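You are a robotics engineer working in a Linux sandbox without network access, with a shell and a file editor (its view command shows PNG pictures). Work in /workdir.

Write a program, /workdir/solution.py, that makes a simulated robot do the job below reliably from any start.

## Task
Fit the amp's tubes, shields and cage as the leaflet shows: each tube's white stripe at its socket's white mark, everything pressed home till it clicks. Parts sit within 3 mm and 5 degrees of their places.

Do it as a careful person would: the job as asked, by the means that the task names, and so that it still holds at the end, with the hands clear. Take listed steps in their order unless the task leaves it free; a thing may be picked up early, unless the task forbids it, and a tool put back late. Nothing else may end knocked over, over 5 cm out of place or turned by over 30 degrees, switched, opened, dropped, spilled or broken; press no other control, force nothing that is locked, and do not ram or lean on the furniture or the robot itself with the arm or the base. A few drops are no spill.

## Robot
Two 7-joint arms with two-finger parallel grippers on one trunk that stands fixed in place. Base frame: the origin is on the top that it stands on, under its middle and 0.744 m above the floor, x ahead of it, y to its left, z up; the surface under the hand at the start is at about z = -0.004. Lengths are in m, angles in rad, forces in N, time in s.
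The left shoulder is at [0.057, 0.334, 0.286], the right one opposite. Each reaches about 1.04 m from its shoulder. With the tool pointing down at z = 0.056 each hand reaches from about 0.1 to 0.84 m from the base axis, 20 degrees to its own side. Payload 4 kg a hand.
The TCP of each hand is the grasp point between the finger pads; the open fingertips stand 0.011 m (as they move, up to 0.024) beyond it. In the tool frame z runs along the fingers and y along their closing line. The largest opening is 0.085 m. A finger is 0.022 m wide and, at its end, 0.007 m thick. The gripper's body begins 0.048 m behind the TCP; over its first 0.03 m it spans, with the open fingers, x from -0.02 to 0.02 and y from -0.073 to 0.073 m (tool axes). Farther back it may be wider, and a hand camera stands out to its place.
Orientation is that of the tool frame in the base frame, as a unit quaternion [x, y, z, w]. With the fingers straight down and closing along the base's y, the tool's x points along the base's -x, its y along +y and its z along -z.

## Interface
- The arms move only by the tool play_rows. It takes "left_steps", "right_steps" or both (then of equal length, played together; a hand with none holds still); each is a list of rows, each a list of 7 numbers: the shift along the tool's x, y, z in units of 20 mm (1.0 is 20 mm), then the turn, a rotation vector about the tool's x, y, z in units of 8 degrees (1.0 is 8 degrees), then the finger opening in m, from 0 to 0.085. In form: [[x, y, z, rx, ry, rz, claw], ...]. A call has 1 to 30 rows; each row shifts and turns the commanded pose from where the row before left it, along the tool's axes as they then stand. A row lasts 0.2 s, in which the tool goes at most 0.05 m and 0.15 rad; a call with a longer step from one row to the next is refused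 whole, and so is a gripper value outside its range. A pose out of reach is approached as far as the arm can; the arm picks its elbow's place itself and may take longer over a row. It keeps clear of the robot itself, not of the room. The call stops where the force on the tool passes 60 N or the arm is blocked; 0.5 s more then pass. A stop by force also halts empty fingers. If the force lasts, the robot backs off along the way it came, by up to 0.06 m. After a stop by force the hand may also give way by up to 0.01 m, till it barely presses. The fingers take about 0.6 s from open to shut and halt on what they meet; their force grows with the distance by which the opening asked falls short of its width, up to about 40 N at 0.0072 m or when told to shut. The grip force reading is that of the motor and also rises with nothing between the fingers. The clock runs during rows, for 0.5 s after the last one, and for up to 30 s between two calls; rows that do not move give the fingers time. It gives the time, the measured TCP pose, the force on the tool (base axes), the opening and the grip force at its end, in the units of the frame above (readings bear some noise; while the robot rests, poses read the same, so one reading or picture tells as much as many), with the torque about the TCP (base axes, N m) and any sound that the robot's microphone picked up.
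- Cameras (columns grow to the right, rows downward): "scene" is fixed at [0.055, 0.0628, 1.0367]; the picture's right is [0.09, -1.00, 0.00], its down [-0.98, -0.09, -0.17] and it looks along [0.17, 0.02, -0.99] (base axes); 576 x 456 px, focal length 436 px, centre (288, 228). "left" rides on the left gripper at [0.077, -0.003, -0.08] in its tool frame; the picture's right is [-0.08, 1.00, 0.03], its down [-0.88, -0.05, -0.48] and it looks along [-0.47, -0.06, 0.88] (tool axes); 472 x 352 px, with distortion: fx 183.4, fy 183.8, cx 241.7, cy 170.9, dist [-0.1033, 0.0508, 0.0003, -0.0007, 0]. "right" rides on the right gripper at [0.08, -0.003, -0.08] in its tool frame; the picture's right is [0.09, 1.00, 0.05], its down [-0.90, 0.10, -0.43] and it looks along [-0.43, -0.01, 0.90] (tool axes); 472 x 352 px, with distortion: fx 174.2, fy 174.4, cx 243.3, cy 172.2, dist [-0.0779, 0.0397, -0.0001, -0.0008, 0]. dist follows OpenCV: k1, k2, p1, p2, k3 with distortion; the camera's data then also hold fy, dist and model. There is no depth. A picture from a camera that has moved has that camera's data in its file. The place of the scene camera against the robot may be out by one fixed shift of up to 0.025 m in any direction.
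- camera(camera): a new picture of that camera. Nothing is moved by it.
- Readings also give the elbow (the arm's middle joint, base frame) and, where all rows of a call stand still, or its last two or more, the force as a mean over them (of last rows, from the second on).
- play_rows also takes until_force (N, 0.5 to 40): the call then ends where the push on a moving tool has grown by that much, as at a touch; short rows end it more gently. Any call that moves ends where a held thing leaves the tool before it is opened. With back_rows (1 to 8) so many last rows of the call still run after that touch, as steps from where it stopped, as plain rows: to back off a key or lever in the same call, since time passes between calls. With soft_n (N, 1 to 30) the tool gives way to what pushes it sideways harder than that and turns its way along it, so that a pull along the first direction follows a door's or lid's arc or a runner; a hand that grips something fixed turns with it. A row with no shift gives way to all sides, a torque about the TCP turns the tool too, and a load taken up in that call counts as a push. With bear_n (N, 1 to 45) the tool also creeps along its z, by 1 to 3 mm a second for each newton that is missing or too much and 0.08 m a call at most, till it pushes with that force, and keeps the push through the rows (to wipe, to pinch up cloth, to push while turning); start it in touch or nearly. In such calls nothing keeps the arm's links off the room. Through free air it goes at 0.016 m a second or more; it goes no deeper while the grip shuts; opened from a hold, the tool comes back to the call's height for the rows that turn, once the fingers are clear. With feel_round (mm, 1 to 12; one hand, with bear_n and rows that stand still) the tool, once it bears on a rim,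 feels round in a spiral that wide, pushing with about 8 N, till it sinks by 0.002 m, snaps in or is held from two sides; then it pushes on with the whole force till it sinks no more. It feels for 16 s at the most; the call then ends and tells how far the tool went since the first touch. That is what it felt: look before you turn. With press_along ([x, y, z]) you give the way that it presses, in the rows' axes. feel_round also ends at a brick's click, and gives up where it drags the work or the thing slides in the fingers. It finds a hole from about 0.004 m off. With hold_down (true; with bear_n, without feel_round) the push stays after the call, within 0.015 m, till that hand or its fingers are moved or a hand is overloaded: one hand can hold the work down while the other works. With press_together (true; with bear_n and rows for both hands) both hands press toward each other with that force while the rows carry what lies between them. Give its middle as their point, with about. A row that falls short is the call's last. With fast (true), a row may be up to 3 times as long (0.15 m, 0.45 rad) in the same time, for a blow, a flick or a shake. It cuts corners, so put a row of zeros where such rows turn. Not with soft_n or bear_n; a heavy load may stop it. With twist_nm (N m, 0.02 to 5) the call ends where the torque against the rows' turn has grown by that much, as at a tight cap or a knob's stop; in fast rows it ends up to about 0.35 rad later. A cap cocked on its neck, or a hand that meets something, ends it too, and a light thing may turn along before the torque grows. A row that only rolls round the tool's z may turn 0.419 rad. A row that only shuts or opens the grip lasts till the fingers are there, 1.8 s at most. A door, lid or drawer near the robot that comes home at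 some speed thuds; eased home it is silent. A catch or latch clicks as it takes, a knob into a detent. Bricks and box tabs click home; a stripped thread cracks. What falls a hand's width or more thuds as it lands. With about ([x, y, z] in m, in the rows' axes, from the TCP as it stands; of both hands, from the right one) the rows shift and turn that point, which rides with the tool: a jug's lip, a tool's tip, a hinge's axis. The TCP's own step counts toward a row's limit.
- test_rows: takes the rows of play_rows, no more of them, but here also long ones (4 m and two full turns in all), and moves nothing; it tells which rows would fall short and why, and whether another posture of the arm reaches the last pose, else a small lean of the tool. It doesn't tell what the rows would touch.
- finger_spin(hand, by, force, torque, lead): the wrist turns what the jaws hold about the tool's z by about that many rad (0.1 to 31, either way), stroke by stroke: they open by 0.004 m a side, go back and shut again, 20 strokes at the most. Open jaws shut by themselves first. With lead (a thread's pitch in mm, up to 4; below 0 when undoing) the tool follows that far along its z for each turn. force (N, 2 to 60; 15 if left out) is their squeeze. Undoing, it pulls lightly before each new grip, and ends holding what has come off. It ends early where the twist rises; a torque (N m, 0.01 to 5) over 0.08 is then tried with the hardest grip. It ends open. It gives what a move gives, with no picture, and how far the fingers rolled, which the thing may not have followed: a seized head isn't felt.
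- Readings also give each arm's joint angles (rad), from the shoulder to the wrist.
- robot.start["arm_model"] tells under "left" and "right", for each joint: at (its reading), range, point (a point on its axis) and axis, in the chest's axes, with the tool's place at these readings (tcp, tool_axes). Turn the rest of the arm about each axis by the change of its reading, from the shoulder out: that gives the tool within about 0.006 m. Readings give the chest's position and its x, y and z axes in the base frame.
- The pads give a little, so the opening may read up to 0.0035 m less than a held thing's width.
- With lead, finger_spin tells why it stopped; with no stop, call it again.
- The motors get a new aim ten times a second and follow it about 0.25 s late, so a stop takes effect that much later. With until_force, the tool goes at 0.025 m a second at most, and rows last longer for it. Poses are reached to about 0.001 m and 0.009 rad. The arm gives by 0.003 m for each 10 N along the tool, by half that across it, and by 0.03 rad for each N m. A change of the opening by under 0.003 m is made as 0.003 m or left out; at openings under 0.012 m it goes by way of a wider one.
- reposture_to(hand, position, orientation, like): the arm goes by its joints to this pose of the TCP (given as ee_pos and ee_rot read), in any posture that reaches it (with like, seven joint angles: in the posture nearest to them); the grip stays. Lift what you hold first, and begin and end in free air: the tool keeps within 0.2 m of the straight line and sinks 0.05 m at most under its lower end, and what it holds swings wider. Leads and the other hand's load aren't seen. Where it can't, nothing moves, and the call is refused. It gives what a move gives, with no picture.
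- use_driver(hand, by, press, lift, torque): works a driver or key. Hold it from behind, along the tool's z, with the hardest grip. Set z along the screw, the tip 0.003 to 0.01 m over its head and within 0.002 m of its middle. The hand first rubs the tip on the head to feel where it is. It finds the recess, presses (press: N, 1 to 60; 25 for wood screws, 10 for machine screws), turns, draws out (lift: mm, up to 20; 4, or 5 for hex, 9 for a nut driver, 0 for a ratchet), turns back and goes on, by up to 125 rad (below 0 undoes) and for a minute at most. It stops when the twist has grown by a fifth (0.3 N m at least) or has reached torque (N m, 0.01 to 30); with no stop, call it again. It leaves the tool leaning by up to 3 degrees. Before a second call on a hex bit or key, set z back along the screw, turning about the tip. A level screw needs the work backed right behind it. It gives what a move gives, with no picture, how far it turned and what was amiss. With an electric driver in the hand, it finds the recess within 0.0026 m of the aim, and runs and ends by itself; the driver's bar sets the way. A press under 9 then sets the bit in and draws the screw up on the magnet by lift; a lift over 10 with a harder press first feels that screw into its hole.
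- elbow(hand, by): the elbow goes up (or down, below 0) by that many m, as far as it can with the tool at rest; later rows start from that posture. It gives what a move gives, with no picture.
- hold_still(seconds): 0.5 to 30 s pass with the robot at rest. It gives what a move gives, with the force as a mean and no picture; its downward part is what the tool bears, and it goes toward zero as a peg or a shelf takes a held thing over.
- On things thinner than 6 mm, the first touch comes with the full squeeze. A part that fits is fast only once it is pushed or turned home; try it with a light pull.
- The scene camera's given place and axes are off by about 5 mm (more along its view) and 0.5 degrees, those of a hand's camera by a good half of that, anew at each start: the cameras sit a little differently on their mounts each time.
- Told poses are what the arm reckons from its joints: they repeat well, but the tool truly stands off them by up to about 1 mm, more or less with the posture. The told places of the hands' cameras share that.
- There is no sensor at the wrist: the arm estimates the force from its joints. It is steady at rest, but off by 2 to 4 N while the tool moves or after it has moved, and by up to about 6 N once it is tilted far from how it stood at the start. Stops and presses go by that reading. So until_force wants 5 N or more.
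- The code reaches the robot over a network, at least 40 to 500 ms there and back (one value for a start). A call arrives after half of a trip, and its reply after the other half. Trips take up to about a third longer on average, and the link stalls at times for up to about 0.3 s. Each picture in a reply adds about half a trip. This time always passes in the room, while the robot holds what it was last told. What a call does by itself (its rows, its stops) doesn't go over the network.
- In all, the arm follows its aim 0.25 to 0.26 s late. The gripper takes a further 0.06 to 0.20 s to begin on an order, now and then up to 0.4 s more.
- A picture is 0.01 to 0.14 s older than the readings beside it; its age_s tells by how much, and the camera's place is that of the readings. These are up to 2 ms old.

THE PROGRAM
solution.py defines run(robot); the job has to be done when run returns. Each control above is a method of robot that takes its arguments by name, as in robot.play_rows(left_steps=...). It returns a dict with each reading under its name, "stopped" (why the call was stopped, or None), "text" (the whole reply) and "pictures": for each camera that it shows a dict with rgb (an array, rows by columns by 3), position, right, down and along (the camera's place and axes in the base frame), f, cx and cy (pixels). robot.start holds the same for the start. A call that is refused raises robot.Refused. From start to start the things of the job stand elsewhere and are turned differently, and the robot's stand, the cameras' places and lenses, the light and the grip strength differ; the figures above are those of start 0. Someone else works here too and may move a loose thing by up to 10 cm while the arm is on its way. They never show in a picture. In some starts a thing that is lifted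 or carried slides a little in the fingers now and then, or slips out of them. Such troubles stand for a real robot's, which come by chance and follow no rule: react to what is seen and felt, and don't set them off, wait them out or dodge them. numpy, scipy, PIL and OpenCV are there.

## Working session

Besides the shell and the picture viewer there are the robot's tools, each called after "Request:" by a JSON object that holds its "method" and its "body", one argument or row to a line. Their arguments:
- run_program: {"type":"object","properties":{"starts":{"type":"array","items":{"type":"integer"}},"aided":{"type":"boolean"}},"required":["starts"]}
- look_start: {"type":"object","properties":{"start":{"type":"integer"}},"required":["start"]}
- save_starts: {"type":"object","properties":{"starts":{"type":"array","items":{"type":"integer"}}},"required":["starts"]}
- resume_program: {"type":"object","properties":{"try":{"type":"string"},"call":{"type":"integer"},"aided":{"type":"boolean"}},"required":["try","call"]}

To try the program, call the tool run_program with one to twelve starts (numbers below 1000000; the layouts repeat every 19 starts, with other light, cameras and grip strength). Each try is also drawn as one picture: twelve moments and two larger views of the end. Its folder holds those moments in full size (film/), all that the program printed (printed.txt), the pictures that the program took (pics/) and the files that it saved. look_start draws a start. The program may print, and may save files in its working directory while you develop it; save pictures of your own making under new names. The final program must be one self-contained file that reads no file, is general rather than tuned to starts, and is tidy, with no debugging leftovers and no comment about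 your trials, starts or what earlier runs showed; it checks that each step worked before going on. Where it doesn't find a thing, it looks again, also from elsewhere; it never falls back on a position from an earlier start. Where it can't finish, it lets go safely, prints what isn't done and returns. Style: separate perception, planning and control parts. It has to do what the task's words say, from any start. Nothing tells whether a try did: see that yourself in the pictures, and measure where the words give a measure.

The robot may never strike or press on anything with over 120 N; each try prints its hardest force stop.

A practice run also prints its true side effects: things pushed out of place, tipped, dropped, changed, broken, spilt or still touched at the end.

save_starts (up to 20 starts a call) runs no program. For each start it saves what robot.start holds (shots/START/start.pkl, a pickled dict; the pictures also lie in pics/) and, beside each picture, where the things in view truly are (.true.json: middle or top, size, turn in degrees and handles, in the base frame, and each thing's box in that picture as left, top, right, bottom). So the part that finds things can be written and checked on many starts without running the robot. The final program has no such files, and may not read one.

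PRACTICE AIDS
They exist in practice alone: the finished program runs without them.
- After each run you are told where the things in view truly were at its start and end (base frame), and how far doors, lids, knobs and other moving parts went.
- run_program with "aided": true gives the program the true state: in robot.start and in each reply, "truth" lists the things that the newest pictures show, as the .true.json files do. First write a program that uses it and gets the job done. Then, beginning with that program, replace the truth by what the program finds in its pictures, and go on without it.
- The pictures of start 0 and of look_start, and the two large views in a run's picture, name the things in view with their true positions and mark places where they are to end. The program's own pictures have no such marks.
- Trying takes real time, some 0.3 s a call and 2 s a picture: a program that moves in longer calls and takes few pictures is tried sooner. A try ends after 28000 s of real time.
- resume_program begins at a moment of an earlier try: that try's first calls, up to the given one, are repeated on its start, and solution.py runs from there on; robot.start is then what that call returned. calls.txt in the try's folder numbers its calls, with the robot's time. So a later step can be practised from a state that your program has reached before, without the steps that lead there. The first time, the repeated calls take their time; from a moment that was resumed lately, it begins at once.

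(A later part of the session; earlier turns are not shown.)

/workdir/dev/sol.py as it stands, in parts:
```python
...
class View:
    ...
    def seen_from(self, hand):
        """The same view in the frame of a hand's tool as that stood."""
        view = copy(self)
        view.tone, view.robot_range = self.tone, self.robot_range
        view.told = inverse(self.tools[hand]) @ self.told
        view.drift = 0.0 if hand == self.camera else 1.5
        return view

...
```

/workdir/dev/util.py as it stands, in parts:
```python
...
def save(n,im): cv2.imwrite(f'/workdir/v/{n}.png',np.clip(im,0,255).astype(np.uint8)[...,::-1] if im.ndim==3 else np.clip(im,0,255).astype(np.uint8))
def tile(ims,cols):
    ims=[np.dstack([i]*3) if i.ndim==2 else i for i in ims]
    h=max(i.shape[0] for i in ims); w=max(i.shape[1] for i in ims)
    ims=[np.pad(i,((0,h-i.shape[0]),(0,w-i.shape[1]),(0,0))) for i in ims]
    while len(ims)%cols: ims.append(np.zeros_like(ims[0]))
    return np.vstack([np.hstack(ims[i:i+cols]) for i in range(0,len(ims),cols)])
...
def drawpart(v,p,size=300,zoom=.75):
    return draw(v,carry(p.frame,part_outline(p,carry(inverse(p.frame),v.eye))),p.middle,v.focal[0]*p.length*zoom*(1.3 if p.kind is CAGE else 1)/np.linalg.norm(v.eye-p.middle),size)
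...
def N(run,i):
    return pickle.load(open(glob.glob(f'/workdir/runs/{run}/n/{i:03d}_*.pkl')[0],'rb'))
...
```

```bash
cd /workdir; ls runs | tail -14; sed 's/TRUTH.*//' runs/030_start65/log.txt | grep -v -e checkpoint | cut -c1-220 | sed -n 85,135p
```

```text
029_start3
029_start4
030_start39
030_start42
030_start44
030_start55
030_start56
030_start58
030_start62
030_start64
030_start65
030_start66
030_start67
030_start68
93 c407 t894 cpu49 r834 grasp rectifier cost=0.08071
94 c411 t904 cpu49 r840 confirm rectifier score=0.5173 like=0.8032 shift=[0.0002 0.0007 0.    ] 
95 c414 t909 cpu49 r843 reach  hand=left stopped=None short=0.0003893 force=[-1.6  0.7 -0.5]
96 c415 t910 cpu49 r844 shut  hand=left width=0.0288 expected=0.02822 force=[-1.5  0.5  0.1]
97 c422 t927 cpu49 r861 roll  q=[ 0.405  0.428 -0.005  2.416 -1.337  0.808 -2.793] drift=0.006692 lev=0.07144
98 c424 t928 cpu49 r862 roll  q=[ 0.405  0.429 -0.005  2.416 -1.337  0.808 -2.793] drift=0.006692 lev=0.07144
99 c426 t930 cpu49 r864 roll  q=[ 0.017  0.492 -0.51   2.403 -1.265  0.578 -2.182] drift=0.5117 lev=0.0554
100 c428 t933 cpu49 r868 roll  q=[ 0.403  0.429 -0.007  2.414 -1.335  0.808 -1.395] drift=0.008692 lev=0.07157
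101 c430 t934 cpu49 r869 roll  q=[ 0.01   0.496 -0.517  2.4   -1.253  0.576 -0.796] drift=0.5187 lev=0.05571
102 c432 t938 cpu49 r873 roll  q=[ 0.4    0.429 -0.012  2.41  -1.33   0.805 -0.01 ] drift=0.01369 lev=0.07159
103 c434 t939 cpu49 r875 roll  q=[ 0.007  0.494 -0.518  2.398 -1.248  0.578  0.595] drift=0.5197 lev=0.05608
104 c436 t942 cpu49 r879 roll  q=[ 0.393  0.433 -0.019  2.41  -1.332  0.806  1.393] drift=0.02069 lev=0.07165
105 c438 t944 cpu49 r881 roll  q=[ 0.002  0.497 -0.531  2.402 -1.255  0.565  1.995] drift=0.5327 lev=0.05467
106 c440 t947 cpu50 r885 turned rectifier hand=left score=0.4573 shift=[-0.0004 -0.0004  0.0013] both=(0.4219 0) 
107 c440 t947 cpu50 r885 inspect rectifier hand=left foot=[-0.0009 -0.0005  0.0874] axis=[ 0.0122  0.0031 -0.9999] stripe=2.466 ev=(0.47442785 0.011373147) at=[0.2308 0.0172 0.149 ] drift=0.02769
108 c448 t984 cpu50 r920 hold rectifier hand=left slid=0.0016 match=0.29380903 
109 c448 t984 cpu50 r920 turned rectifier hand=left score=0.5641 shift=[-0.0014  0.     -0.001 ] both=(0.4459 0) 
110 c448 t984 cpu50 r920 lineup rectifier hand=left count=2 slid=(True True) foot=[-0.0039 -0.0002 -0.0011] tilt=[3.1299 0.2477] score=0.5641 offset=[-0.0013 -0.0001 -0.    ] 
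111 c451 t989 cpu51 r928 hold rectifier hand=left slid=0 match=0.57164514 
112 c453 t992 cpu51 r931 lower  spot=[0. 0. 0.] height=0.002307 force=[-0.5  0.4  2.5] click=False off=[-0.0007 -0.0008  0.0023]
113 c458 t996 cpu51 r936 event  call=play_rows heard=snap stopped=None L=(0.318 -0.0614 0.1455) R=(0.3168 -0.1912 0.1754)
114 c458 t996 cpu51 r936 pressed  pushes=[ 2.  6.  9. 13. 16. 18.] click=True force=[-2.1  2.4 18.3] over=0.003407
116 c471 t1029 cpu51 r957 verify rectifier score=0.2945 shift=[ 0.0006 -0.0005  0.    ] stripe=-5.943 followed=(0.3672 0.000907) 
117 c471 t1029 cpu51 r957 setback  text=the stripe of the rectifier is not seen at its mark
119 c484 t1060 cpu51 r976 verify rectifier score=0.3824 shift=[-0.0006 -0.      0.    ] stripe=-4.718 followed=(0.3811 0.0009462) 
121 c543 t1172 cpu64 r1059 survey  found=((cage 0.57 [ 0.4397 -0.3253  0.0229]) (shield 0.52 [ 0.1829 -0.1757  0.0155]) (shield 0.49 [ 0.2069 -0.2645  0.0155]))
122 c553 t1217 cpu65 r1085 examine shield score=0.4023 shift=[ 0.0003  0.0004 -0.0008] ends=(-0.34949988 0) 
123 c553 t1217 cpu65 r1085 grasp shield cost=0.2912
124 c556 t1223 cpu65 r1089 confirm shield score=0.3314 like=0.9231 shift=[0.0003 0.0003 0.    ] 
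125 c559 t1228 cpu65 r1091 reach  hand=right stopped=None short=0.0005447 force=[1.3 3.2 2.3]
126 c560 t1229 cpu65 r1092 shut  hand=right width=0.0328 expected=0.03457 force=[1.3 3.2 2.3]
127 c563 t1235 cpu65 r1098 event  call=reposture_to heard=None stopped=stopped (right hand): the held thing left the tool; the commanded pose is now the measured one L=(0.3795 0.3999 0.3597) R=(0.1927 -0.14 0.1078)
128 c563 t1235 cpu65 r1098 setback  text=the right arm was stopped: stopped (right hand): the held thing left the tool; the commanded pose is now the measured one
130 c630 t1360 cpu81 r1198 survey  found=((cage 0.49 [ 0.4404 -0.3251  0.0229]) (shield 0.53 [ 0.0973 -0.1279  0.0155]) (shield 0.46 [ 0.2073 -0.2646  0.0155]))
131 c642 t1415 cpu87 r1235 examine shield score=0.4628 shift=[-0.0002  0.0002 -0.0017] ends=(-0.841292 0) 
132 c642 t1415 cpu87 r1236 grasp shield cost=1.468
133 c649 t1444 cpu88 r1253 confirm shield score=0.4301 like=0.9231 shift=[-0.0003 -0.0002  0.    ] 
134 c652 t1449 cpu88 r1256 reach  hand=left stopped=None short=0.0008689 force=[-0.4 -0.9 -0.9]
135 c653 t1450 cpu88 r1257 shut  hand=left width=0.0344 expected=0.03457 force=[-2.9  0.  -0.2]
136 c663 t1473 cpu89 r1278 offer shield hand=left score=0.4383 shift=[-0.      0.0001 -0.0002] both=(0.4561 0) 
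137 c666 t1476 cpu89 r1281 offer shield hand=left score=0.4936 shift=[ 0.0001 -0.     -0.    ] both=(0.4789 0) 
138 c670 t1483 cpu89 r1286 reach  hand=right stopped=None short=0.0005109 force=[-1.7  3.7  1. ]
139 c671 t1484 cpu89 r1288 shut  hand=right width=0.034 expected=0.03457 force=[-2.1  5.4 -0.1]
140 c679 t1511 cpu90 r1313 roll  q=[ 1.337  0.33   0.648  2.262 -1.025  0.721 -2.793] drift=0.03586 lev=0.07115
141 c681 t1512 cpu90 r1315 roll  q=[ 1.337  0.33   0.648  2.262 -1.025  0.721 -2.793] drift=0.03586 lev=0.07115
142 c683 t1514 cpu90 r1317 roll  q=[ 1.189  0.305  0.452  2.257 -0.967  0.656 -1.817] drift=0.2319 lev=0.06738
143 c685 t1516 cpu90 r1319 roll  q=[ 1.061  0.295  0.297  2.251 -0.915  0.618 -0.829] drift=0.3869 lev=0.06577
144 c687 t1518 cpu90 r1322 roll  q=[ 0.885  0.293  0.08   2.246 -0.843  0.562  0.143] drift=0.6039 lev=0.0633
145 c689 t1522 cpu90 r1326 roll  q=[ 1.302  0.321  0.599  2.264 -1.011  0.7    1.368] drift=0.08486 lev=0.06968
146 c691 t1524 cpu90 r1329 turned shield hand=right score=0.6249 shift=[-0.0003  0.0001 -0.0009] both=(0.5431 0) 
147 c691 t1524 cpu90 r1329 inspect shield hand=right foot=[-0.0002 -0.0001  0.0663] axis=[-0.0031  0.0054 -1.    ] stripe=0 ev=(1.3110238 0.0) at=[0.2197 0.0133 0.1491] drift=0.2719
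```

```bash
cd /workdir; sed 's/TRUTH.*//' runs/030_start44/log.txt | grep -v -e ' roll ' -e checkpoint -e ' lower ' | cut -c1-200 | sed -n 75,150p; cat dev/util.py; cat dev/harness.py
```

```text
115 c625 t1554 cpu127 r1450 offer rectifier hand=left score=0.5457 shift=[0.0002 0.0001 0.0001] both=(0.4669 0) 
116 c629 t1562 cpu127 r1456 reach  hand=right stopped=None short=0.0009255 force=[ 2.9 -0.6  0.7]
117 c630 t1564 cpu127 r1458 shut  hand=right width=0.032 expected=0.03152 force=[ 2.4 -0.8  0.8]
127 c658 t1613 cpu129 r1511 turned rectifier hand=right score=0.5033 shift=[-0.0031  0.0002  0.0031] both=(0.5102 0) 
128 c658 t1613 cpu129 r1511 inspect rectifier hand=right foot=[-0.0061  0.0002  0.0994] axis=[ 0.0601 -0.0016 -0.9982] stripe=1.078 ev=(1.0712857 -0.035388708) at=[ 0.2333 -0.094   0.1574] drift=0.276
129 c672 t1660 cpu129 r1556 hold rectifier hand=right slid=0.0024 match=0.29689023 
130 c672 t1660 cpu129 r1556 turned rectifier hand=right score=0.5353 shift=[ 0.0003 -0.0002  0.0016] both=(0.4888 0) 
131 c672 t1660 cpu129 r1556 lineup rectifier hand=right count=2 slid=(True True) foot=[ 0.0015 -0.0003  0.0017] tilt=[-1.2988  0.1656] score=0.5353 offset=[ 0.0001 -0.0003  0.    ] 
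132 c675 t1666 cpu129 r1562 hold rectifier hand=right slid=0 match=0.66040295 
134 c680 t1673 cpu129 r1570 event  call=play_rows heard=snap stopped=None L=(0.329 -0.0421 0.2078) R=(0.3294 -0.1314 0.1652)
135 c680 t1673 cpu129 r1570 pressed  pushes=[ 2.  6. 10. 14.] click=True force=[-0.5 -3.5 14.1] over=0.002965
137 c696 t1710 cpu130 r1593 verify rectifier score=0.4951 shift=[-0.0004 -0.0005  0.    ] stripe=1.618 followed=(0.3585 0.001138) 
139 c710 t1757 cpu131 r1621 examine shield score=0.42 shift=[ 0.0002  0.0002 -0.0006] ends=(-1.184124 0.3170624) 
140 c710 t1757 cpu131 r1621 grasp shield cost=0.3288
141 c713 t1766 cpu131 r1626 confirm shield score=0.4334 like=0.2078 shift=[ 0.0001 -0.0009  0.    ] 
142 c716 t1772 cpu131 r1629 reach  hand=right stopped=None short=0.0005309 force=[ 1.9 -1.1  1.2]
143 c717 t1774 cpu131 r1631 shut  hand=right width=0.0371 expected=0.03861 force=[ 2.  -1.1  1.2]
144 c726 t1797 cpu132 r1657 offer shield hand=right score=0.4666 shift=[ 0.0009 -0.0005 -0.0002] both=(0.4829 0) 
145 c729 t1802 cpu132 r1662 offer shield hand=right score=0.5408 shift=[0.0001 0.0005 0.0003] both=(0.4979 0) 
146 c733 t1810 cpu132 r1669 reach  hand=left stopped=None short=0.0006127 force=[ 1.3 -0.4  3.4]
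147 c734 t1813 cpu132 r1671 shut  hand=left width=0.0388 expected=0.03861 force=[ 1.4 -0.6  4.2]
148 c740 t1826 cpu132 r1684 event  call=reposture_to heard=thud, thud stopped=stopped (left hand): the held thing left the tool; the commanded pose is now the measured one L=(0.1783 0.061 0.265) R=(0.
149 c740 t1826 cpu132 r1684 setback  text=the left arm was stopped: stopped (left hand): the held thing left the tool; the commanded pose is now the measured one
151 c805 t1958 cpu147 r1782 survey  found=((cage 0.48 [ 0.3797 -0.3433  0.0269]) (shield 0.56 [ 0.0428 -0.1974  0.0186]) (shield 0.43 [ 0.1033 -0.0175  0.0186]))
152 c814 t1991 cpu148 r1801 examine shield score=0.4346 shift=[-0.0001 -0.     -0.0011] ends=(0 0) 
153 c814 t1991 cpu148 r1801 grasp shield cost=0.4787
154 c818 t1999 cpu148 r1805 confirm shield score=0.2649 like=0.9099 shift=[-0.0015  0.0016  0.    ] 
155 c821 t2005 cpu148 r1808 reach  hand=right stopped=None short=0.0009058 force=[ 0.1 -1.6  2.2]
156 c822 t2006 cpu148 r1810 shut  hand=right width=0.0388 expected=0.03861 force=[ 0.3 -1.6  2.6]
157 c823 t2008 cpu148 r1811 event  call=play_rows heard=None stopped=stopped in row 6 (right hand): the held thing left the tool; the commanded pose is now the measured one L=(0.38 0.4 0.3599) R=(0.11
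158 c823 t2008 cpu148 r1811 setback  text=lifting the shield was stopped: stopped in row 6 (right hand): the held thing left the tool; the commanded pose is now the measured one
160 c894 t2172 cpu162 r1920 survey  found=((cage 0.53 [ 0.3728 -0.3443  0.0269]) (shield 0.55 [ 0.0426 -0.1973  0.0186]) (shield 0.34 [ 0.0893 -0.0051  0.0186]))
161 c912 t2261 cpu166 r1968 examine shield score=0.4346 shift=[-0.0004 -0.0011 -0.0008] ends=(-0.36456198 0) 
162 c912 t2261 cpu167 r1968 grasp shield cost=0.8312
163 c919 t2299 cpu167 r1989 confirm shield score=0.5936 like=0.9231 shift=[-0.0007 -0.0001  0.    ] 
164 c922 t2305 cpu167 r1991 reach  hand=right stopped=None short=0.0009576 force=[0.5 0.4 1.4]
165 c923 t2308 cpu167 r1993 shut  hand=right width=0.0371 expected=0.03861 force=[-0.7 -0.3  0.6]
166 c924 t2309 cpu167 r1995 event  call=play_rows heard=None stopped=stopped in row 6 (right hand): the held thing left the tool; the commanded pose is now the measured one L=(0.3802 0.4002 0.3602) R=
167 c924 t2309 cpu167 r1995 setback  text=lifting the shield was stopped: stopped in row 6 (right hand): the held thing left the tool; the commanded pose is now the measured one
169 c988 t2463 cpu182 r2094 survey  found=((cage 0.51 [ 0.3726 -0.3445  0.0269]) (shield 0.51 [ 0.0502 -0.1862  0.0186]) (shield 0.39 [ 0.0914 -0.0076  0.0186]))
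170 c1004 t2548 cpu186 r2141 examine shield score=0.4034 shift=[-0.0005 -0.001  -0.0012] ends=(-0.82956576 0) 
171 c1004 t2548 cpu186 r2141 grasp shield cost=0.8576
172 c1011 t2567 cpu187 r2153 confirm shield score=0.7144 like=0.9231 shift=[-0.0005  0.0001  0.    ] 
173 c1014 t2573 cpu187 r2156 reach  hand=right stopped=None short=0.0005731 force=[0.5 0.3 2. ]
174 c1015 t2575 cpu187 r2157 shut  hand=right width=0.0388 expected=0.03861 force=[0.5 0.3 2.4]
175 c1017 t2578 cpu188 r2161 refused  hand=right a=[ 0.401  0.604 -0.864  2.382  0.185  0.757 -0.862] b=[-0.6575  0.6182 -2.0944  2.1114  0.9698  0.8123  2.4386] text=it found no way there; nothing mo
176 c1018 t2584 cpu188 r2165 event  call=reposture_to heard=None stopped=stopped (right hand): the held thing left the tool; the commanded pose is now the measured one L=(0.3801 0.3999 0.3601) R=(0.14
177 c1018 t2584 cpu188 r2165 setback  text=the right arm was stopped: stopped (right hand): the held thing left the tool; the commanded pose is now the measured one
179 c1084 t2721 cpu201 r2257 survey  found=((cage 0.49 [ 0.3728 -0.3446  0.0269]) (shield 0.43 [0.0763 0.0168 0.0186]) (shield 0.35 [ 0.1158 -0.0821  0.0186]))
180 c1092 t2756 cpu202 r2275 examine shield score=0.3951 shift=[-0.0001 -0.0002 -0.0008] ends=(0 1.063435) 
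181 c1092 t2756 cpu202 r2276 grasp shield cost=1.331
182 c1096 t2763 cpu203 r2280 confirm shield score=0.3882 like=0.9231 shift=[-0.0007 -0.0004  0.    ] 
183 c1099 t2770 cpu203 r2283 reach  hand=right stopped=None short=0.0009496 force=[ 0.7 -0.8  2.3]
184 c1100 t2772 cpu203 r2284 shut  hand=right width=0.0367 expected=0.03861 force=[ 0.1 -0.1  1.8]
185 c1110 t2800 cpu203 r2311 offer shield hand=right score=0.4755 shift=[-0.0007 -0.0005  0.0014] both=(0.4998 0) 
186 c1114 t2808 cpu204 r2319 offer shield hand=right score=0.5386 shift=[ 0.0025  0.0002 -0.001 ] both=(0.5029 0) 
187 c1118 t2816 cpu204 r2325 reach  hand=left stopped=None short=0.0002819 force=[0.3 0.4 3.5]
188 c1119 t2818 cpu204 r2327 shut  hand=left width=0.0388 expected=0.03861 force=[0.7 0.8 3.3]
195 c1140 t2860 cpu205 r2369 turned shield hand=left score=0.6038 shift=[ 0.0002  0.0001 -0.0023] both=(0.539 0) 
196 c1140 t2860 cpu205 r2369 inspect shield hand=left foot=[0.0002 0.0002 0.0729] axis=[ 0.0007 -0.002  -1.    ] stripe=0 ev=(1.2192533 0.0) at=[ 0.1991 -0.0101  0.1574] drift=0.2216
197 c1151 t2903 cpu205 r2407 hold shield hand=left slid=0 match=0.5434137 
198 c1151 t2903 cpu205 r2408 turned shield hand=left score=0.4896 shift=[ 0.0011 -0.0004  0.0003] both=(0.4213 0) 
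199 c1151 t2903 cpu205 r2408 lineup shield hand=left count=2 slid=(False False) foot=[-0.0001 -0.0001  0.0002] tilt=[ 1.678  -0.4459] score=0.4896 offset=[0. 0. 0.] 
200 c1154 t2910 cpu205 r2413 hold shield hand=left slid=0 match=0.78284997 
202 c1162 t2920 cpu205 r2424 pressed  pushes=[ 2.  6. 12. 16. 18. 15. 16.] click=False force=[-0.6  1.5 15.8] over=-0.0007514
203 c1164 t2921 cpu206 r2426 hold shield hand=left slid=-0.0064 match=0.47406307 
204 c1174 t2935 cpu206 r2438 event  call=play_rows heard=snap stopped=None L=(0.3137 0.0788 0.169) R=(0.3231 -0.0304 0.285)
205 c1174 t2935 cpu206 r2438 pressed  pushes=[ 2.  6. 10. 15. 20. 22.] click=True force=[-1.9  1.7 22. ] over=0.00626
207 c1187 t2974 cpu206 r2460 verify shield score=0.3331 shift=[-0.0005  0.0002  0.    ] stripe=0 followed=(0.4089 0.0005396) 
209 c1193 t2989 cpu206 r2469 examine shield score=0.4759 shift=[ 0.0001  0.0003 -0.0006] ends=(0 0) 
210 c1193 t2989 cpu207 r2469 grasp shield cost=1.176
211 c1198 t3003 cpu207 r2477 confirm shield score=0.6439 like=0 shift=[-0.001   0.0011  0.    ] 
212 c1201 t3009 cpu207 r2480 reach  hand=left stopped=None short=0.0005745 force=[-0.2 -0.1  1.6]
213 c1202 t3011 cpu207 r2481 shut  hand=left width=0.0388 expected=0.03861 force=[ 0.6 -0.1  1.8]
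214 c1214 t3047 cpu208 r2517 offer shield hand=left score=0.5005 shift=[ 0.0045 -0.0015  0.0019] both=(0.555 0) 
215 c1214 t3047 cpu208 r2517 setback  text=the right hand can't get at the top of the shield
import os; os.environ["OMP_NUM_THREADS"]=os.environ["OPENBLAS_NUM_THREADS"]="1"
import sys, json, glob, pickle, os
for f in sorted(glob.glob('/workdir/src/*.py')):
    exec(compile(open(f).read(),f,'exec'),globals())
np.set_printoptions(precision=4,suppress=True,linewidth=170)
def load(p):
    d=json.load(open(p[:-4]+'.json')); d['rgb']=cv2.imread(p)[:,:,::-1]
    return View(d,p.split('_')[-1][:-4])
def tri(obs):
    A=np.zeros((3,3));b=np.zeros(3)
    for v,px in obs:
        r=v.rays([px])[0]; M=np.eye(3)-np.outer(r,r); A+=M; b+=M@v.eye
    return np.linalg.solve(A,b)
def save(n,im): cv2.imwrite(f'/workdir/v/{n}.png',np.clip(im,0,255).astype(np.uint8)[...,::-1] if im.ndim==3 else np.clip(im,0,255).astype(np.uint8))
def tile(ims,cols):
    ims=[np.dstack([i]*3) if i.ndim==2 else i for i in ims]
    h=max(i.shape[0] for i in ims); w=max(i.shape[1] for i in ims)
    ims=[np.pad(i,((0,h-i.shape[0]),(0,w-i.shape[1]),(0,0))) for i in ims]
    while len(ims)%cols: ims.append(np.zeros_like(ims[0]))
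    return np.vstack([np.hstack(ims[i:i+cols]) for i in range(0,len(ims),cols)])
DATA=sorted(glob.glob('/workdir/runs/009_*/views.pkl')+glob.glob('/workdir/runs/01[01]_*/views.pkl'),key=lambda p:int(p.split('start')[1].split('/')[0]))
def mkview(d):
    v=View.__new__(View); v.__dict__.update({k:x for k,x in d.items() if k in('camera','tools','blockers','rgb','told','mount','focal','centre','dist')}); v.drift=0; return v
def num(p): return int(p.split('start')[1].split('/')[0])
def data(p):
    if isinstance(p,int): p=[q for q in DATA if num(q)==p][0]
    T,out=pickle.load(open(p,'rb'))
    return T,[(t,mkview(d)) for t,d in out]
def label(im,t): im=np.ascontiguousarray(np.clip(im,0,255).astype(np.uint8)); cv2.putText(im,str(t),(2,12),0,.42,(255,255,0),1); return im
def cdata(n):
    T,vs=data(n); f,s,m=pickle.load(open('/workdir/dev/cal.pkl','rb'))[n]
    for t,v in vs: v.mount=m[v.camera]
    return T,vs,Amp(f,s)
NUMS=[num(p) for p in DATA]
KN={'preamp tube':PREAMP,'power tube':POWER,'rectifier tube':RECTIFIER,'tube shield':SHIELD,'tube cage':CAGE}
def draw(v,pts,centre,r,size=300,col=(0,255,0)):
    px=v.project(np.asarray(centre,float)); k=size/2/r
    M=np.array([[k,0,size/2-px[0]*k],[0,k,size/2-px[1]*k]])
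    im=cv2.warpAffine(np.clip(v.tone*110,0,255).astype(np.uint8),M,(size,size),flags=cv2.INTER_CUBIC)
    for q in v.project(np.reshape(pts,(-1,3))):
        x,y=np.rint(M@[*q,1]).astype(int)
        if 0<=x<size and 0<=y<size: im[y,x]=col
    return im
def drawpart(v,p,size=300,zoom=.75):
    return draw(v,carry(p.frame,part_outline(p,carry(inverse(p.frame),v.eye))),p.middle,v.focal[0]*p.length*zoom*(1.3 if p.kind is CAGE else 1)/np.linalg.norm(v.eye-p.middle),size)
WANT=[PREAMP,PREAMP,POWER,RECTIFIER,SHIELD,SHIELD,CAGE]
def true_leaflet(T):
    t=T['leaflet'][0]; k=t['size'][0]/.412; L=pose([*t['centre'][:2],t['foot_top_z'][0]])@spin(np.radians(t['yaw']+90))
    return block(L@pose([-.095*k,0,0],turn(EY*.524)),(-.002,-.208*k,0),(.16,.208*k,.305*k))
def drawplan(plan,parts,solids=(),k=1):
    im=cv2.resize(np.clip(plan.tone*110,0,255).astype(np.uint8)[::-1,::-1],None,fx=k,fy=k,interpolation=cv2.INTER_CUBIC)
    px=lambda p:tuple(np.rint((((plan.sheet[-1,-1]-p)/plan.STEP)[[1,0]]+.5)*k-.5).astype(int).tolist())
    for p in parts:
        cv2.line(im,px(p.frame[:3,3]),px(p.frame[:3,3]+p.axis*p.length),(0,255,0)); cv2.circle(im,px(p.frame[:3,3]),2,(0,255,0))
        cv2.putText(im,f'{p.kind.name[:3]}{p.score*100:.0f}',px(p.middle),0,.35,(255,255,0))
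    for s in solids:
        c=carry(s.frame,heading(np.arange(0,6.3,.3))*s.half[0]) if s.is_round else carry(s.frame,np.array([(1,1,0),(1,-1,0),(-1,-1,0),(-1,1,0)])*s.half)
        cv2.polylines(im,[np.array([px(q) for q in c])],True,(0,255,255))
    return im
import types
_m=types.ModuleType('sol'); _m.__dict__.update(globals()); sys.modules['sol']=_m
def N(run,i):
    return pickle.load(open(glob.glob(f'/workdir/runs/{run}/n/{i:03d}_*.pkl')[0],'rb'))
def notes(pat,tag):
    for p in sorted(glob.glob(f'/workdir/runs/{pat}/n/*_{tag}.pkl')):
        yield p.split('/')[3]+'/'+p.split('/')[-1][:3],pickle.load(open(p,'rb'))
class _R:
    def __init__(s,n): s.start=pickle.load(open(f'/workdir/shots/{n}/start.pkl','rb'))
def mkjob(n):
    j=Job(_R(n)); j.bench=pickle.load(open(f'/workdir/dev/bench_{n}.pkl','rb')); return j
def schem(b,extra=(),k=560,lines=()):
    im=np.full((int(.72*k),int(.95*k),3),40,np.uint8)
    px=lambda p:(int((.5-p[1])*k),int((.7-p[0])*k))
    def poly(s,col):
        c=carry(s.frame,grid((-1,1),(-1,1),(-1,1))*s.half) if not(s.is_round and s.frame[2,2]>.9) else carry(s.frame,heading(np.arange(0,6.3,.3))*s.half[0])
        cv2.polylines(im,[cv2.convexHull(np.array([px(q) for q in c]))],True,col)
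    for s in b.amp.solids()+[b.leaflet]+trunk_solids()[:3]+b.holder_solids()[:1]+b.clutter: poly(s,(150,150,150))
    for p,col in [(p,{PREAMP:(255,160,0),POWER:(0,200,255),RECTIFIER:(255,50,50)}.get(p.kind,(255,255,255))) for p in b.loose]+[(p,(0,255,0)) for p in extra]:
        poly(p.solid(),col); cv2.circle(im,px(p.frame[:3,3]),3,col,-1)
    for a,c in lines: cv2.arrowedLine(im,px(a),px(c),(255,0,255))
    return im
import os; os.environ["OMP_NUM_THREADS"]=os.environ["OPENBLAS_NUM_THREADS"]="1"
import sys, pickle, time, copy, importlib.util, shutil, glob
shutil.copy('/workdir/dev/sol.py','sol_copy.py')
spec=importlib.util.spec_from_file_location('sol','sol_copy.py'); sol=importlib.util.module_from_spec(spec); sys.modules['sol']=sol; spec.loader.exec_module(sol)
import numpy as np, cv2
cv2.setNumThreads(1)
np.set_printoptions(precision=4,suppress=True,linewidth=250)
sol.View.__getstate__=lambda s:{k:v for k,v in s.__dict__.items() if k not in('tone','robot_range')}
sol.Kind.__reduce__=lambda k:{'preamp tube':'PREAMP','power tube':'POWER','rectifier':'RECTIFIER','shield':'SHIELD','cage':'CAGE'}[k.name]
RESUME=None
#EXTRA
class Spy:
    def __init__(s,r): s.r=r; s.n=0; s.start=r.start; s.Refused=r.Refused; s.t=0; s.truth=None
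    def __getattr__(s,name):
        f=getattr(s.r,name)
        def call(**k):
            out=f(**k); s.n+=1; s.t=out.get('t',s.t)
            if out.get('truth'): s.truth=out['truth']
            if out.get('heard') or (out.get('stopped') and 'until_force' not in k): sol.note('event',call=name,heard=out.get('heard'),stopped=out.get('stopped'),L=out.get('left_ee_pos'),R=out.get('right_ee_pos'))
            return out
        return call
def run(robot):
    spy=Spy(robot); log=open('log.txt','w'); count=[0]; t0=time.time(); os.makedirs('n',exist_ok=True)
    def short(v):
        if isinstance(v,float): return f'{v:.4g}'
        if isinstance(v,(list,tuple)): return '('+' '.join(map(short,v))+')'
        return str(v)
    def note(tag,**k):
        count[0]+=1
        big=('views','bench','part','found','screens','amp','leaflet','grasp','wanted','seat_part','mounts')
        s=' '.join(f'{a}={short(b)}' for a,b in k.items() if not isinstance(b,(sol.Part,sol.Bench)) and (a not in big or a=='found'))
        if spy.truth and 'views' in k and 'part' in k:
            key=k['part'].kind.name.split()[0]; k['truth']=spy.truth
            s+=' TRUTH '+str([(t['centre'],t['yaw'],t['tilt']) for t in spy.truth if key in t['name'] or (tag=='verify' and 'chassis' in t['name'])])
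        log.write(f"{count[0]} c{spy.n} t{spy.t:.0f} cpu{time.process_time():.0f} r{time.time()-t0:.0f} {tag} {k['part'].kind.name if 'part' in k else ''} {s}\n"); log.flush()
        if 'views' in k or 'bench' in k: pickle.dump(k,open(f'n/{count[0]:03d}_{tag}.pkl','wb'))
    def checkpoint(job):
        job.body.robot=None; job.body.readings.pop('pictures',None); pickle.dump(job,open(f'n/ck_{spy.n}.pkl','wb')); job.body.robot=spy; note('checkpoint')
    sol.note,sol.checkpoint=note,checkpoint
    if RESUME:
        job=pickle.load(open(RESUME,'rb')); job.body.robot=spy; spy.n=int(RESUME.split('_')[-1][:-4]); sol.Scout.find_amp=lambda s:None
        for a in job.body.arms.values(): a.low[5]=0.2
    else: job=sol.Job(spy)
    job.work()
```

```bash
cd /workdir; sed 's/TRUTH.*//' runs/030_start44/log.txt | grep -v -e ' roll ' -e checkpoint | awk '$1>=209' | grep -v 'lower  spot=\[ *-\?0.00' | cut -c1-190 | head -70; grep -h ' examine shield' runs/0{2,3}*/log.txt | sed 's/TRUTH.*//' | grep -o 'ends=.*' | awk '{print}' | tr -d '()' | sed 's/ends=//' | awk '{d=$1-$2; if(d<0)d=-d; m=($1>$2)?$1:$2; printf "%.1f/%.1f ", d, m}'
```

```text
209 c1193 t2989 cpu206 r2469 examine shield score=0.4759 shift=[ 0.0001  0.0003 -0.0006] ends=(0 0) 
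210 c1193 t2989 cpu207 r2469 grasp shield cost=1.176
211 c1198 t3003 cpu207 r2477 confirm shield score=0.6439 like=0 shift=[-0.001   0.0011  0.    ] 
212 c1201 t3009 cpu207 r2480 reach  hand=left stopped=None short=0.0005745 force=[-0.2 -0.1  1.6]
213 c1202 t3011 cpu207 r2481 shut  hand=left width=0.0388 expected=0.03861 force=[ 0.6 -0.1  1.8]
214 c1214 t3047 cpu208 r2517 offer shield hand=left score=0.5005 shift=[ 0.0045 -0.0015  0.0019] both=(0.555 0) 
215 c1214 t3047 cpu208 r2517 setback  text=the right hand can't get at the top of the shield
217 c1227 t3078 cpu209 r2547 offer shield hand=left score=0.4885 shift=[ 0.0002  0.001  -0.0007] both=(0.4789 0) 
218 c1231 t3085 cpu209 r2554 offer shield hand=left score=0.5622 shift=[-0.0005  0.0001  0.0006] both=(0.5257 0) 
219 c1235 t3093 cpu209 r2561 reach  hand=right stopped=None short=0.0001195 force=[ 1.9 -2.4 -0.8]
220 c1236 t3095 cpu209 r2563 shut  hand=right width=0.0384 expected=0.03861 force=[ 2.5 -1.3 -1.3]
227 c1257 t3131 cpu210 r2601 turned shield hand=right score=0.5135 shift=[ 0.002  -0.0002  0.0022] both=(0.4426 0) 
228 c1257 t3131 cpu210 r2601 inspect shield hand=right foot=[ 0.0015 -0.0005  0.0775] axis=[ 0.012   0.0086 -0.9999] stripe=0 ev=(1.2192533 0.0) at=[ 0.2209 -0.0599  0.1574] drift=0.2777
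229 c1267 t3170 cpu210 r2641 hold shield hand=right slid=0.0064 match=0.37190264 
230 c1267 t3170 cpu211 r2641 turned shield hand=right score=0.6708 shift=[ 0.0006  0.0001 -0.0019] both=(0.4817 0) 
231 c1267 t3170 cpu211 r2641 lineup shield hand=right count=2 slid=(True True) foot=[ 0.0002  0.0003 -0.0019] tilt=[ 0.6148 -0.3326] score=0.6708 offset=[0. 0. 0.] 
232 c1270 t3175 cpu211 r2646 hold shield hand=right slid=0 match=0.73709 
233 c1272 t3178 cpu211 r2650 lower  spot=[0. 0. 0.] height=0.07877 force=[ 0.3 -1.5 -0.1] click=False off=[ 0.0002 -0.0002  0.0788]
240 c1293 t3204 cpu211 r2677 lower  spot=[0. 0. 0.] height=0.07827 force=[ 1.2 -1.3  0.7] click=False off=[0.0004 0.0002 0.0783]
251 c1325 t3242 cpu211 r2719 hold shield hand=right slid=-0.0004 match=0.72956336 
252 c1326 t3244 cpu211 r2721 setback  text=the shield does not go onto its seat
260 c1355 t3316 cpu212 r2796 turned shield hand=right score=0.71 shift=[0.0002 0.0003 0.0022] both=(0.6237 0) 
261 c1355 t3316 cpu212 r2796 inspect shield hand=right foot=[ 0.0022 -0.      0.0771] axis=[ 0.013   0.005  -0.9999] stripe=0 ev=(1.2192533 0.0) at=[0.1992 0.0103 0.2071] drift=0.2709
262 c1364 t3355 cpu213 r2833 hold shield hand=right slid=0 match=0.6294014 
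263 c1364 t3355 cpu213 r2833 turned shield hand=right score=0.5982 shift=[-0.001  -0.0002  0.0002] both=(0.4945 0) 
264 c1364 t3355 cpu213 r2833 lineup shield hand=right count=2 slid=(False False) foot=[-0.0014 -0.0002  0.0002] tilt=[ 0.4752 -0.0117] score=0.5982 offset=[0. 0. 0.] 
265 c1367 t3360 cpu213 r2838 hold shield hand=right slid=0 match=0.61790246 
266 c1369 t3363 cpu213 r2841 lower  spot=[0. 0. 0.] height=0.07705 force=[-1.  -1.5  1.6] click=False off=[-0.0002  0.0008  0.077 ]
273 c1390 t3389 cpu213 r2868 lower  spot=[0. 0. 0.] height=0.07695 force=[ 0.1 -0.8  2. ] click=False off=[0.0002 0.0005 0.0769]
284 c1422 t3427 cpu213 r2908 hold shield hand=right slid=-0.0008 match=0.7036825 
285 c1423 t3429 cpu213 r2909 setback  text=the shield does not go onto its seat
293 c1454 t3506 cpu215 r2987 turned shield hand=right score=0.6755 shift=[ 0.     -0.0003  0.0002] both=(0.5866 0) 
294 c1454 t3506 cpu215 r2987 inspect shield hand=right foot=[ 0.0023 -0.0001  0.0761] axis=[ 0.0117  0.     -0.9999] stripe=0 ev=(1.2192533 0.0) at=[0.221  0.0098 0.2081] drift=0.175
295 c1463 t3545 cpu216 r3023 hold shield hand=right slid=0 match=0.5714121 
296 c1463 t3545 cpu216 r3023 turned shield hand=right score=0.674 shift=[ 0.0001  0.0002 -0.0002] both=(0.5691 0) 
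297 c1463 t3545 cpu216 r3023 lineup shield hand=right count=2 slid=(False False) foot=[-0.0004  0.0001 -0.0002] tilt=[0.6514 0.1968] score=0.674 offset=[0. 0. 0.] 
298 c1466 t3549 cpu216 r3028 hold shield hand=right slid=0 match=0.77811724 
299 c1468 t3552 cpu216 r3031 lower  spot=[0. 0. 0.] height=0.07778 force=[ 0.5 -1.4  1.2] click=False off=[ 0.0001 -0.0001  0.0778]
306 c1489 t3578 cpu216 r3057 lower  spot=[0. 0. 0.] height=0.07748 force=[ 0.7 -1.6  2. ] click=False off=[-0.0002  0.0001  0.0775]
317 c1521 t3616 cpu216 r3095 hold shield hand=right slid=-0.0008 match=0.71474326 
318 c1522 t3618 cpu216 r3096 setback  text=the shield does not go onto its seat
326 c1552 t3691 cpu217 r3166 turned shield hand=right score=0.6915 shift=[ 0.0026 -0.      0.0055] both=(0.6172 0) 
327 c1552 t3691 cpu217 r3166 inspect shield hand=right foot=[ 0.0077 -0.0001  0.0802] axis=[-0.0576 -0.0008 -0.9983] stripe=0 ev=(1.2192533 0.0) at=[0.1992 0.0103 0.157 ] drift=0.2175
328 c1563 t3730 cpu218 r3202 hold shield hand=right slid=0 match=0.6186297 
329 c1563 t3730 cpu218 r3202 turned shield hand=right score=0.6479 shift=[ 0.0001 -0.0001 -0.0008] both=(0.5198 0) 
330 c1563 t3730 cpu218 r3202 lineup shield hand=right count=2 slid=(False False) foot=[ 0.0001 -0.0003 -0.0008] tilt=[0.1091 0.3405] score=0.6479 offset=[0. 0. 0.] 
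331 c1566 t3734 cpu218 r3207 hold shield hand=right slid=0 match=0.72123545 
332 c1568 t3737 cpu218 r3210 lower  spot=[0. 0. 0.] height=0.07663 force=[ 0.5 -1.5  0.8] click=False off=[ 0.0006 -0.0004  0.0766]
339 c1589 t3764 cpu218 r3235 lower  spot=[0. 0. 0.] height=0.07643 force=[-0.2 -1.2  1.6] click=False off=[0.0002 0.0003 0.0764]
350 c1621 t3801 cpu218 r3273 hold shield hand=right slid=-0.0008 match=0.68155 
351 c1622 t3803 cpu218 r3274 setback  text=the shield does not go onto its seat
359 c1653 t3876 cpu219 r3345 turned shield hand=right score=0.6823 shift=[0.0007 0.0002 0.0045] both=(0.6367 0) 
360 c1653 t3876 cpu219 r3345 inspect shield hand=right foot=[0.0082 0.     0.0845] axis=[-0.0505  0.0013 -0.9987] stripe=0 ev=(1.2192533 0.0) at=[ 0.2215 -0.0617  0.1617] drift=0.3437
361 c1662 t3913 cpu220 r3379 hold shield hand=right slid=0 match=0.7520234 
362 c1662 t3913 cpu220 r3379 turned shield hand=right score=0.6384 shift=[-0.0005  0.0002 -0.0003] both=(0.5391 0) 
363 c1662 t3913 cpu220 r3379 lineup shield hand=right count=2 slid=(False False) foot=[-0.0008  0.0003 -0.0002] tilt=[ 0.5276 -0.1319] score=0.6384 offset=[0. 0. 0.] 
364 c1665 t3918 cpu220 r3383 hold shield hand=right slid=-0.0004 match=0.78241646 
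365 c1667 t3921 cpu220 r3387 lower  spot=[0. 0. 0.] height=0.07701 force=[ 0.  -0.5  0.6] click=False off=[ 0.0007 -0.0011  0.077 ]
372 c1688 t3946 cpu220 r3414 lower  spot=[0. 0. 0.] height=0.07671 force=[ 0.4 -1.3  1.7] click=False off=[ 0.0008 -0.0005  0.0767]
383 c1720 t3984 cpu220 r3453 hold shield hand=right slid=-0.0012 match=0.7828532 
384 c1721 t3986 cpu220 r3454 setback  text=the shield has slid in the fingers
386 c1724 t3993 cpu220 r3460 putdown  hand=right at=[ 0.29   -0.24    0.0394]
387 c1743 t4045 cpu221 r3495 examine shield score=0.57 shift=[0.0009 0.0001 0.0009] ends=(-0.5776653 0) 
388 c1743 t4045 cpu221 r3495 grasp shield cost=1.161
389 c1747 t4052 cpu221 r3499 confirm shield score=0.6993 like=0 shift=[0.0006 0.0005 0.    ] 
390 c1750 t4058 cpu221 r3502 reach  hand=right stopped=None short=0.0003355 force=[ 1.4 -0.8  1.2]
391 c1751 t4060 cpu221 r3503 shut  hand=right width=0.0384 expected=0.03861 force=[ 1.4 -0.8  1.3]
392 c1765 t4093 cpu222 r3532 offer shield hand=right score=0.5168 shift=[-0.001   0.0014  0.0016] both=(0.521 0) 
393 c1769 t4099 cpu222 r3537 offer shield hand=right score=0.4526 shift=[0.     0.0001 0.    ] both=(0.4487 0) 
394 c1773 t4108 cpu222 r3543 reach  hand=left stopped=None short=0.0003484 force=[ 1.1 -0.9  2. ]
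1.2/0.7 1.4/0.6 0.4/0.0 1.8/1.2 1.4/0.1 0.4/0.0 0.6/0.0 0.9/0.9 2.5/1.8 1.1/0.0 1.3/0.8 0.0/-0.2 1.6/0.5 1.7/0.6 1.1/0.6 0.7/0.0 0.5/0.0 0.5/0.0 1.4/0.9 0.7/0.0 0.5/0.0 1.0/1.0 1.0/1.0 1.6/1.6 1.4/1.4 1.9/0.9 0.9/0.9 0.8/0.8 0.8/0.0 1.4/0.5 1.8/1.4 1.6/0.5 0.4/0.0 0.8/0.8 0.8/0.8 1.8/1.2 0.5/0.0 1.1/0.8 0.7/0.4 1.1/0.4 0.9/0.1 0.3/0.0 1.4/0.4 1.0/1.0 0.3/0.3 0.4/0.4 0.8/0.4 0.6/0.0 1.9/1.5 0.8/0.0 0.4/0.4 0.1/0.0 1.9/0.6 1.6/0.8 0.9/0.0 1.7/1.7 1.1/0.0 1.7/1.7 1.0/1.0 0.6/0.0 0.6/0.0 0.9/0.6 0.7/0.1 0.9/0.0 1.1/1.1 0.6/0.0 1.0/0.4 2.7/1.0 0.8/0.8 0.6/0.0 1.1/0.4 0.0/0.0 0.0/0.0 0.2/0.2 0.0/0.0 0.0/0.0 0.6/0.0 0.4/0.0 0.0/0.0 0.0/0.0 0.0/0.0 0.0/0.0 0.1/0.1 0.0/0.0 0.0/0.0 0.0/0.0 0.0/0.0 0.2/0.2 1.5/0.5 0.9/0.9 0.4/0.4 1.3/1.3 1.0/1.0 1.7/1.0 1.4/0.8 0.0/0.0 0.6/0.0 0.5/0.0 0.1/0.0 0.0/0.0 0.0/0.0 0.0/0.0 0.0/0.0 0.3/-0.2 0.6/0.0 1.1/0.0 0.8/0.5 1.7/0.9 0.8/0.0 0.0/0.0 0.1/0.0 0.0/0.0 0.0/0.0 0.0/0.0 0.0/0.0 0.0/0.0 0.6/0.0 0.4/0.0 1.0/1.0 0.7/0.4 0.4/0.0 1.4/1.4 1.3/1.3 1.5/0.3 0.0/0.0 0.4/0.0 0.8/0.0 1.1/1.1 0.0/0.0 0.6/0.0 0.7/0.7 1.1/1.1 1.1/0.5 0.0/0.0 1.6/1.1 0.4/0.0 0.4/0.1 1.2/1.2 0.0/0.0 0.7/0.0 1.9/1.4 0.6/0.6 0.4/0.0 1.5/0.9 0.3/0.0 0.8/0.0 0.6/0.0 2.4/1.7 0.7/0.0 0.8/0.0 2.1/1.4 0.6/0.0 1.7/1.7 1.4/1.4 1.9/1.9 0.9/0.9 
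```

```bash
cd /workdir; cat > /tmp/a.py <<'E'
exec(open('/workdir/dev/util.py').read())
k=N('030_start44',209)
ims=[drawpart(v,k['found'],260) for v in k['views']]
k=N('030_start44',152)
ims+=[drawpart(v,k['found'],260) for v in k['views']]
for i in range(216,300):
    g=glob.glob(f'/workdir/runs/030_start44/n/{i}_turned.pkl')
    if g:
        k=N('030_start44',i); print(i)
        ims+=[drawpart(v.seen_from(k['hand']),k['found'],260) for v in k['views'][:3]]
        if len(ims)>12: break
save('a',tile(ims,5))
E
python3 /tmp/a.py
```

```text
227
230
260
```

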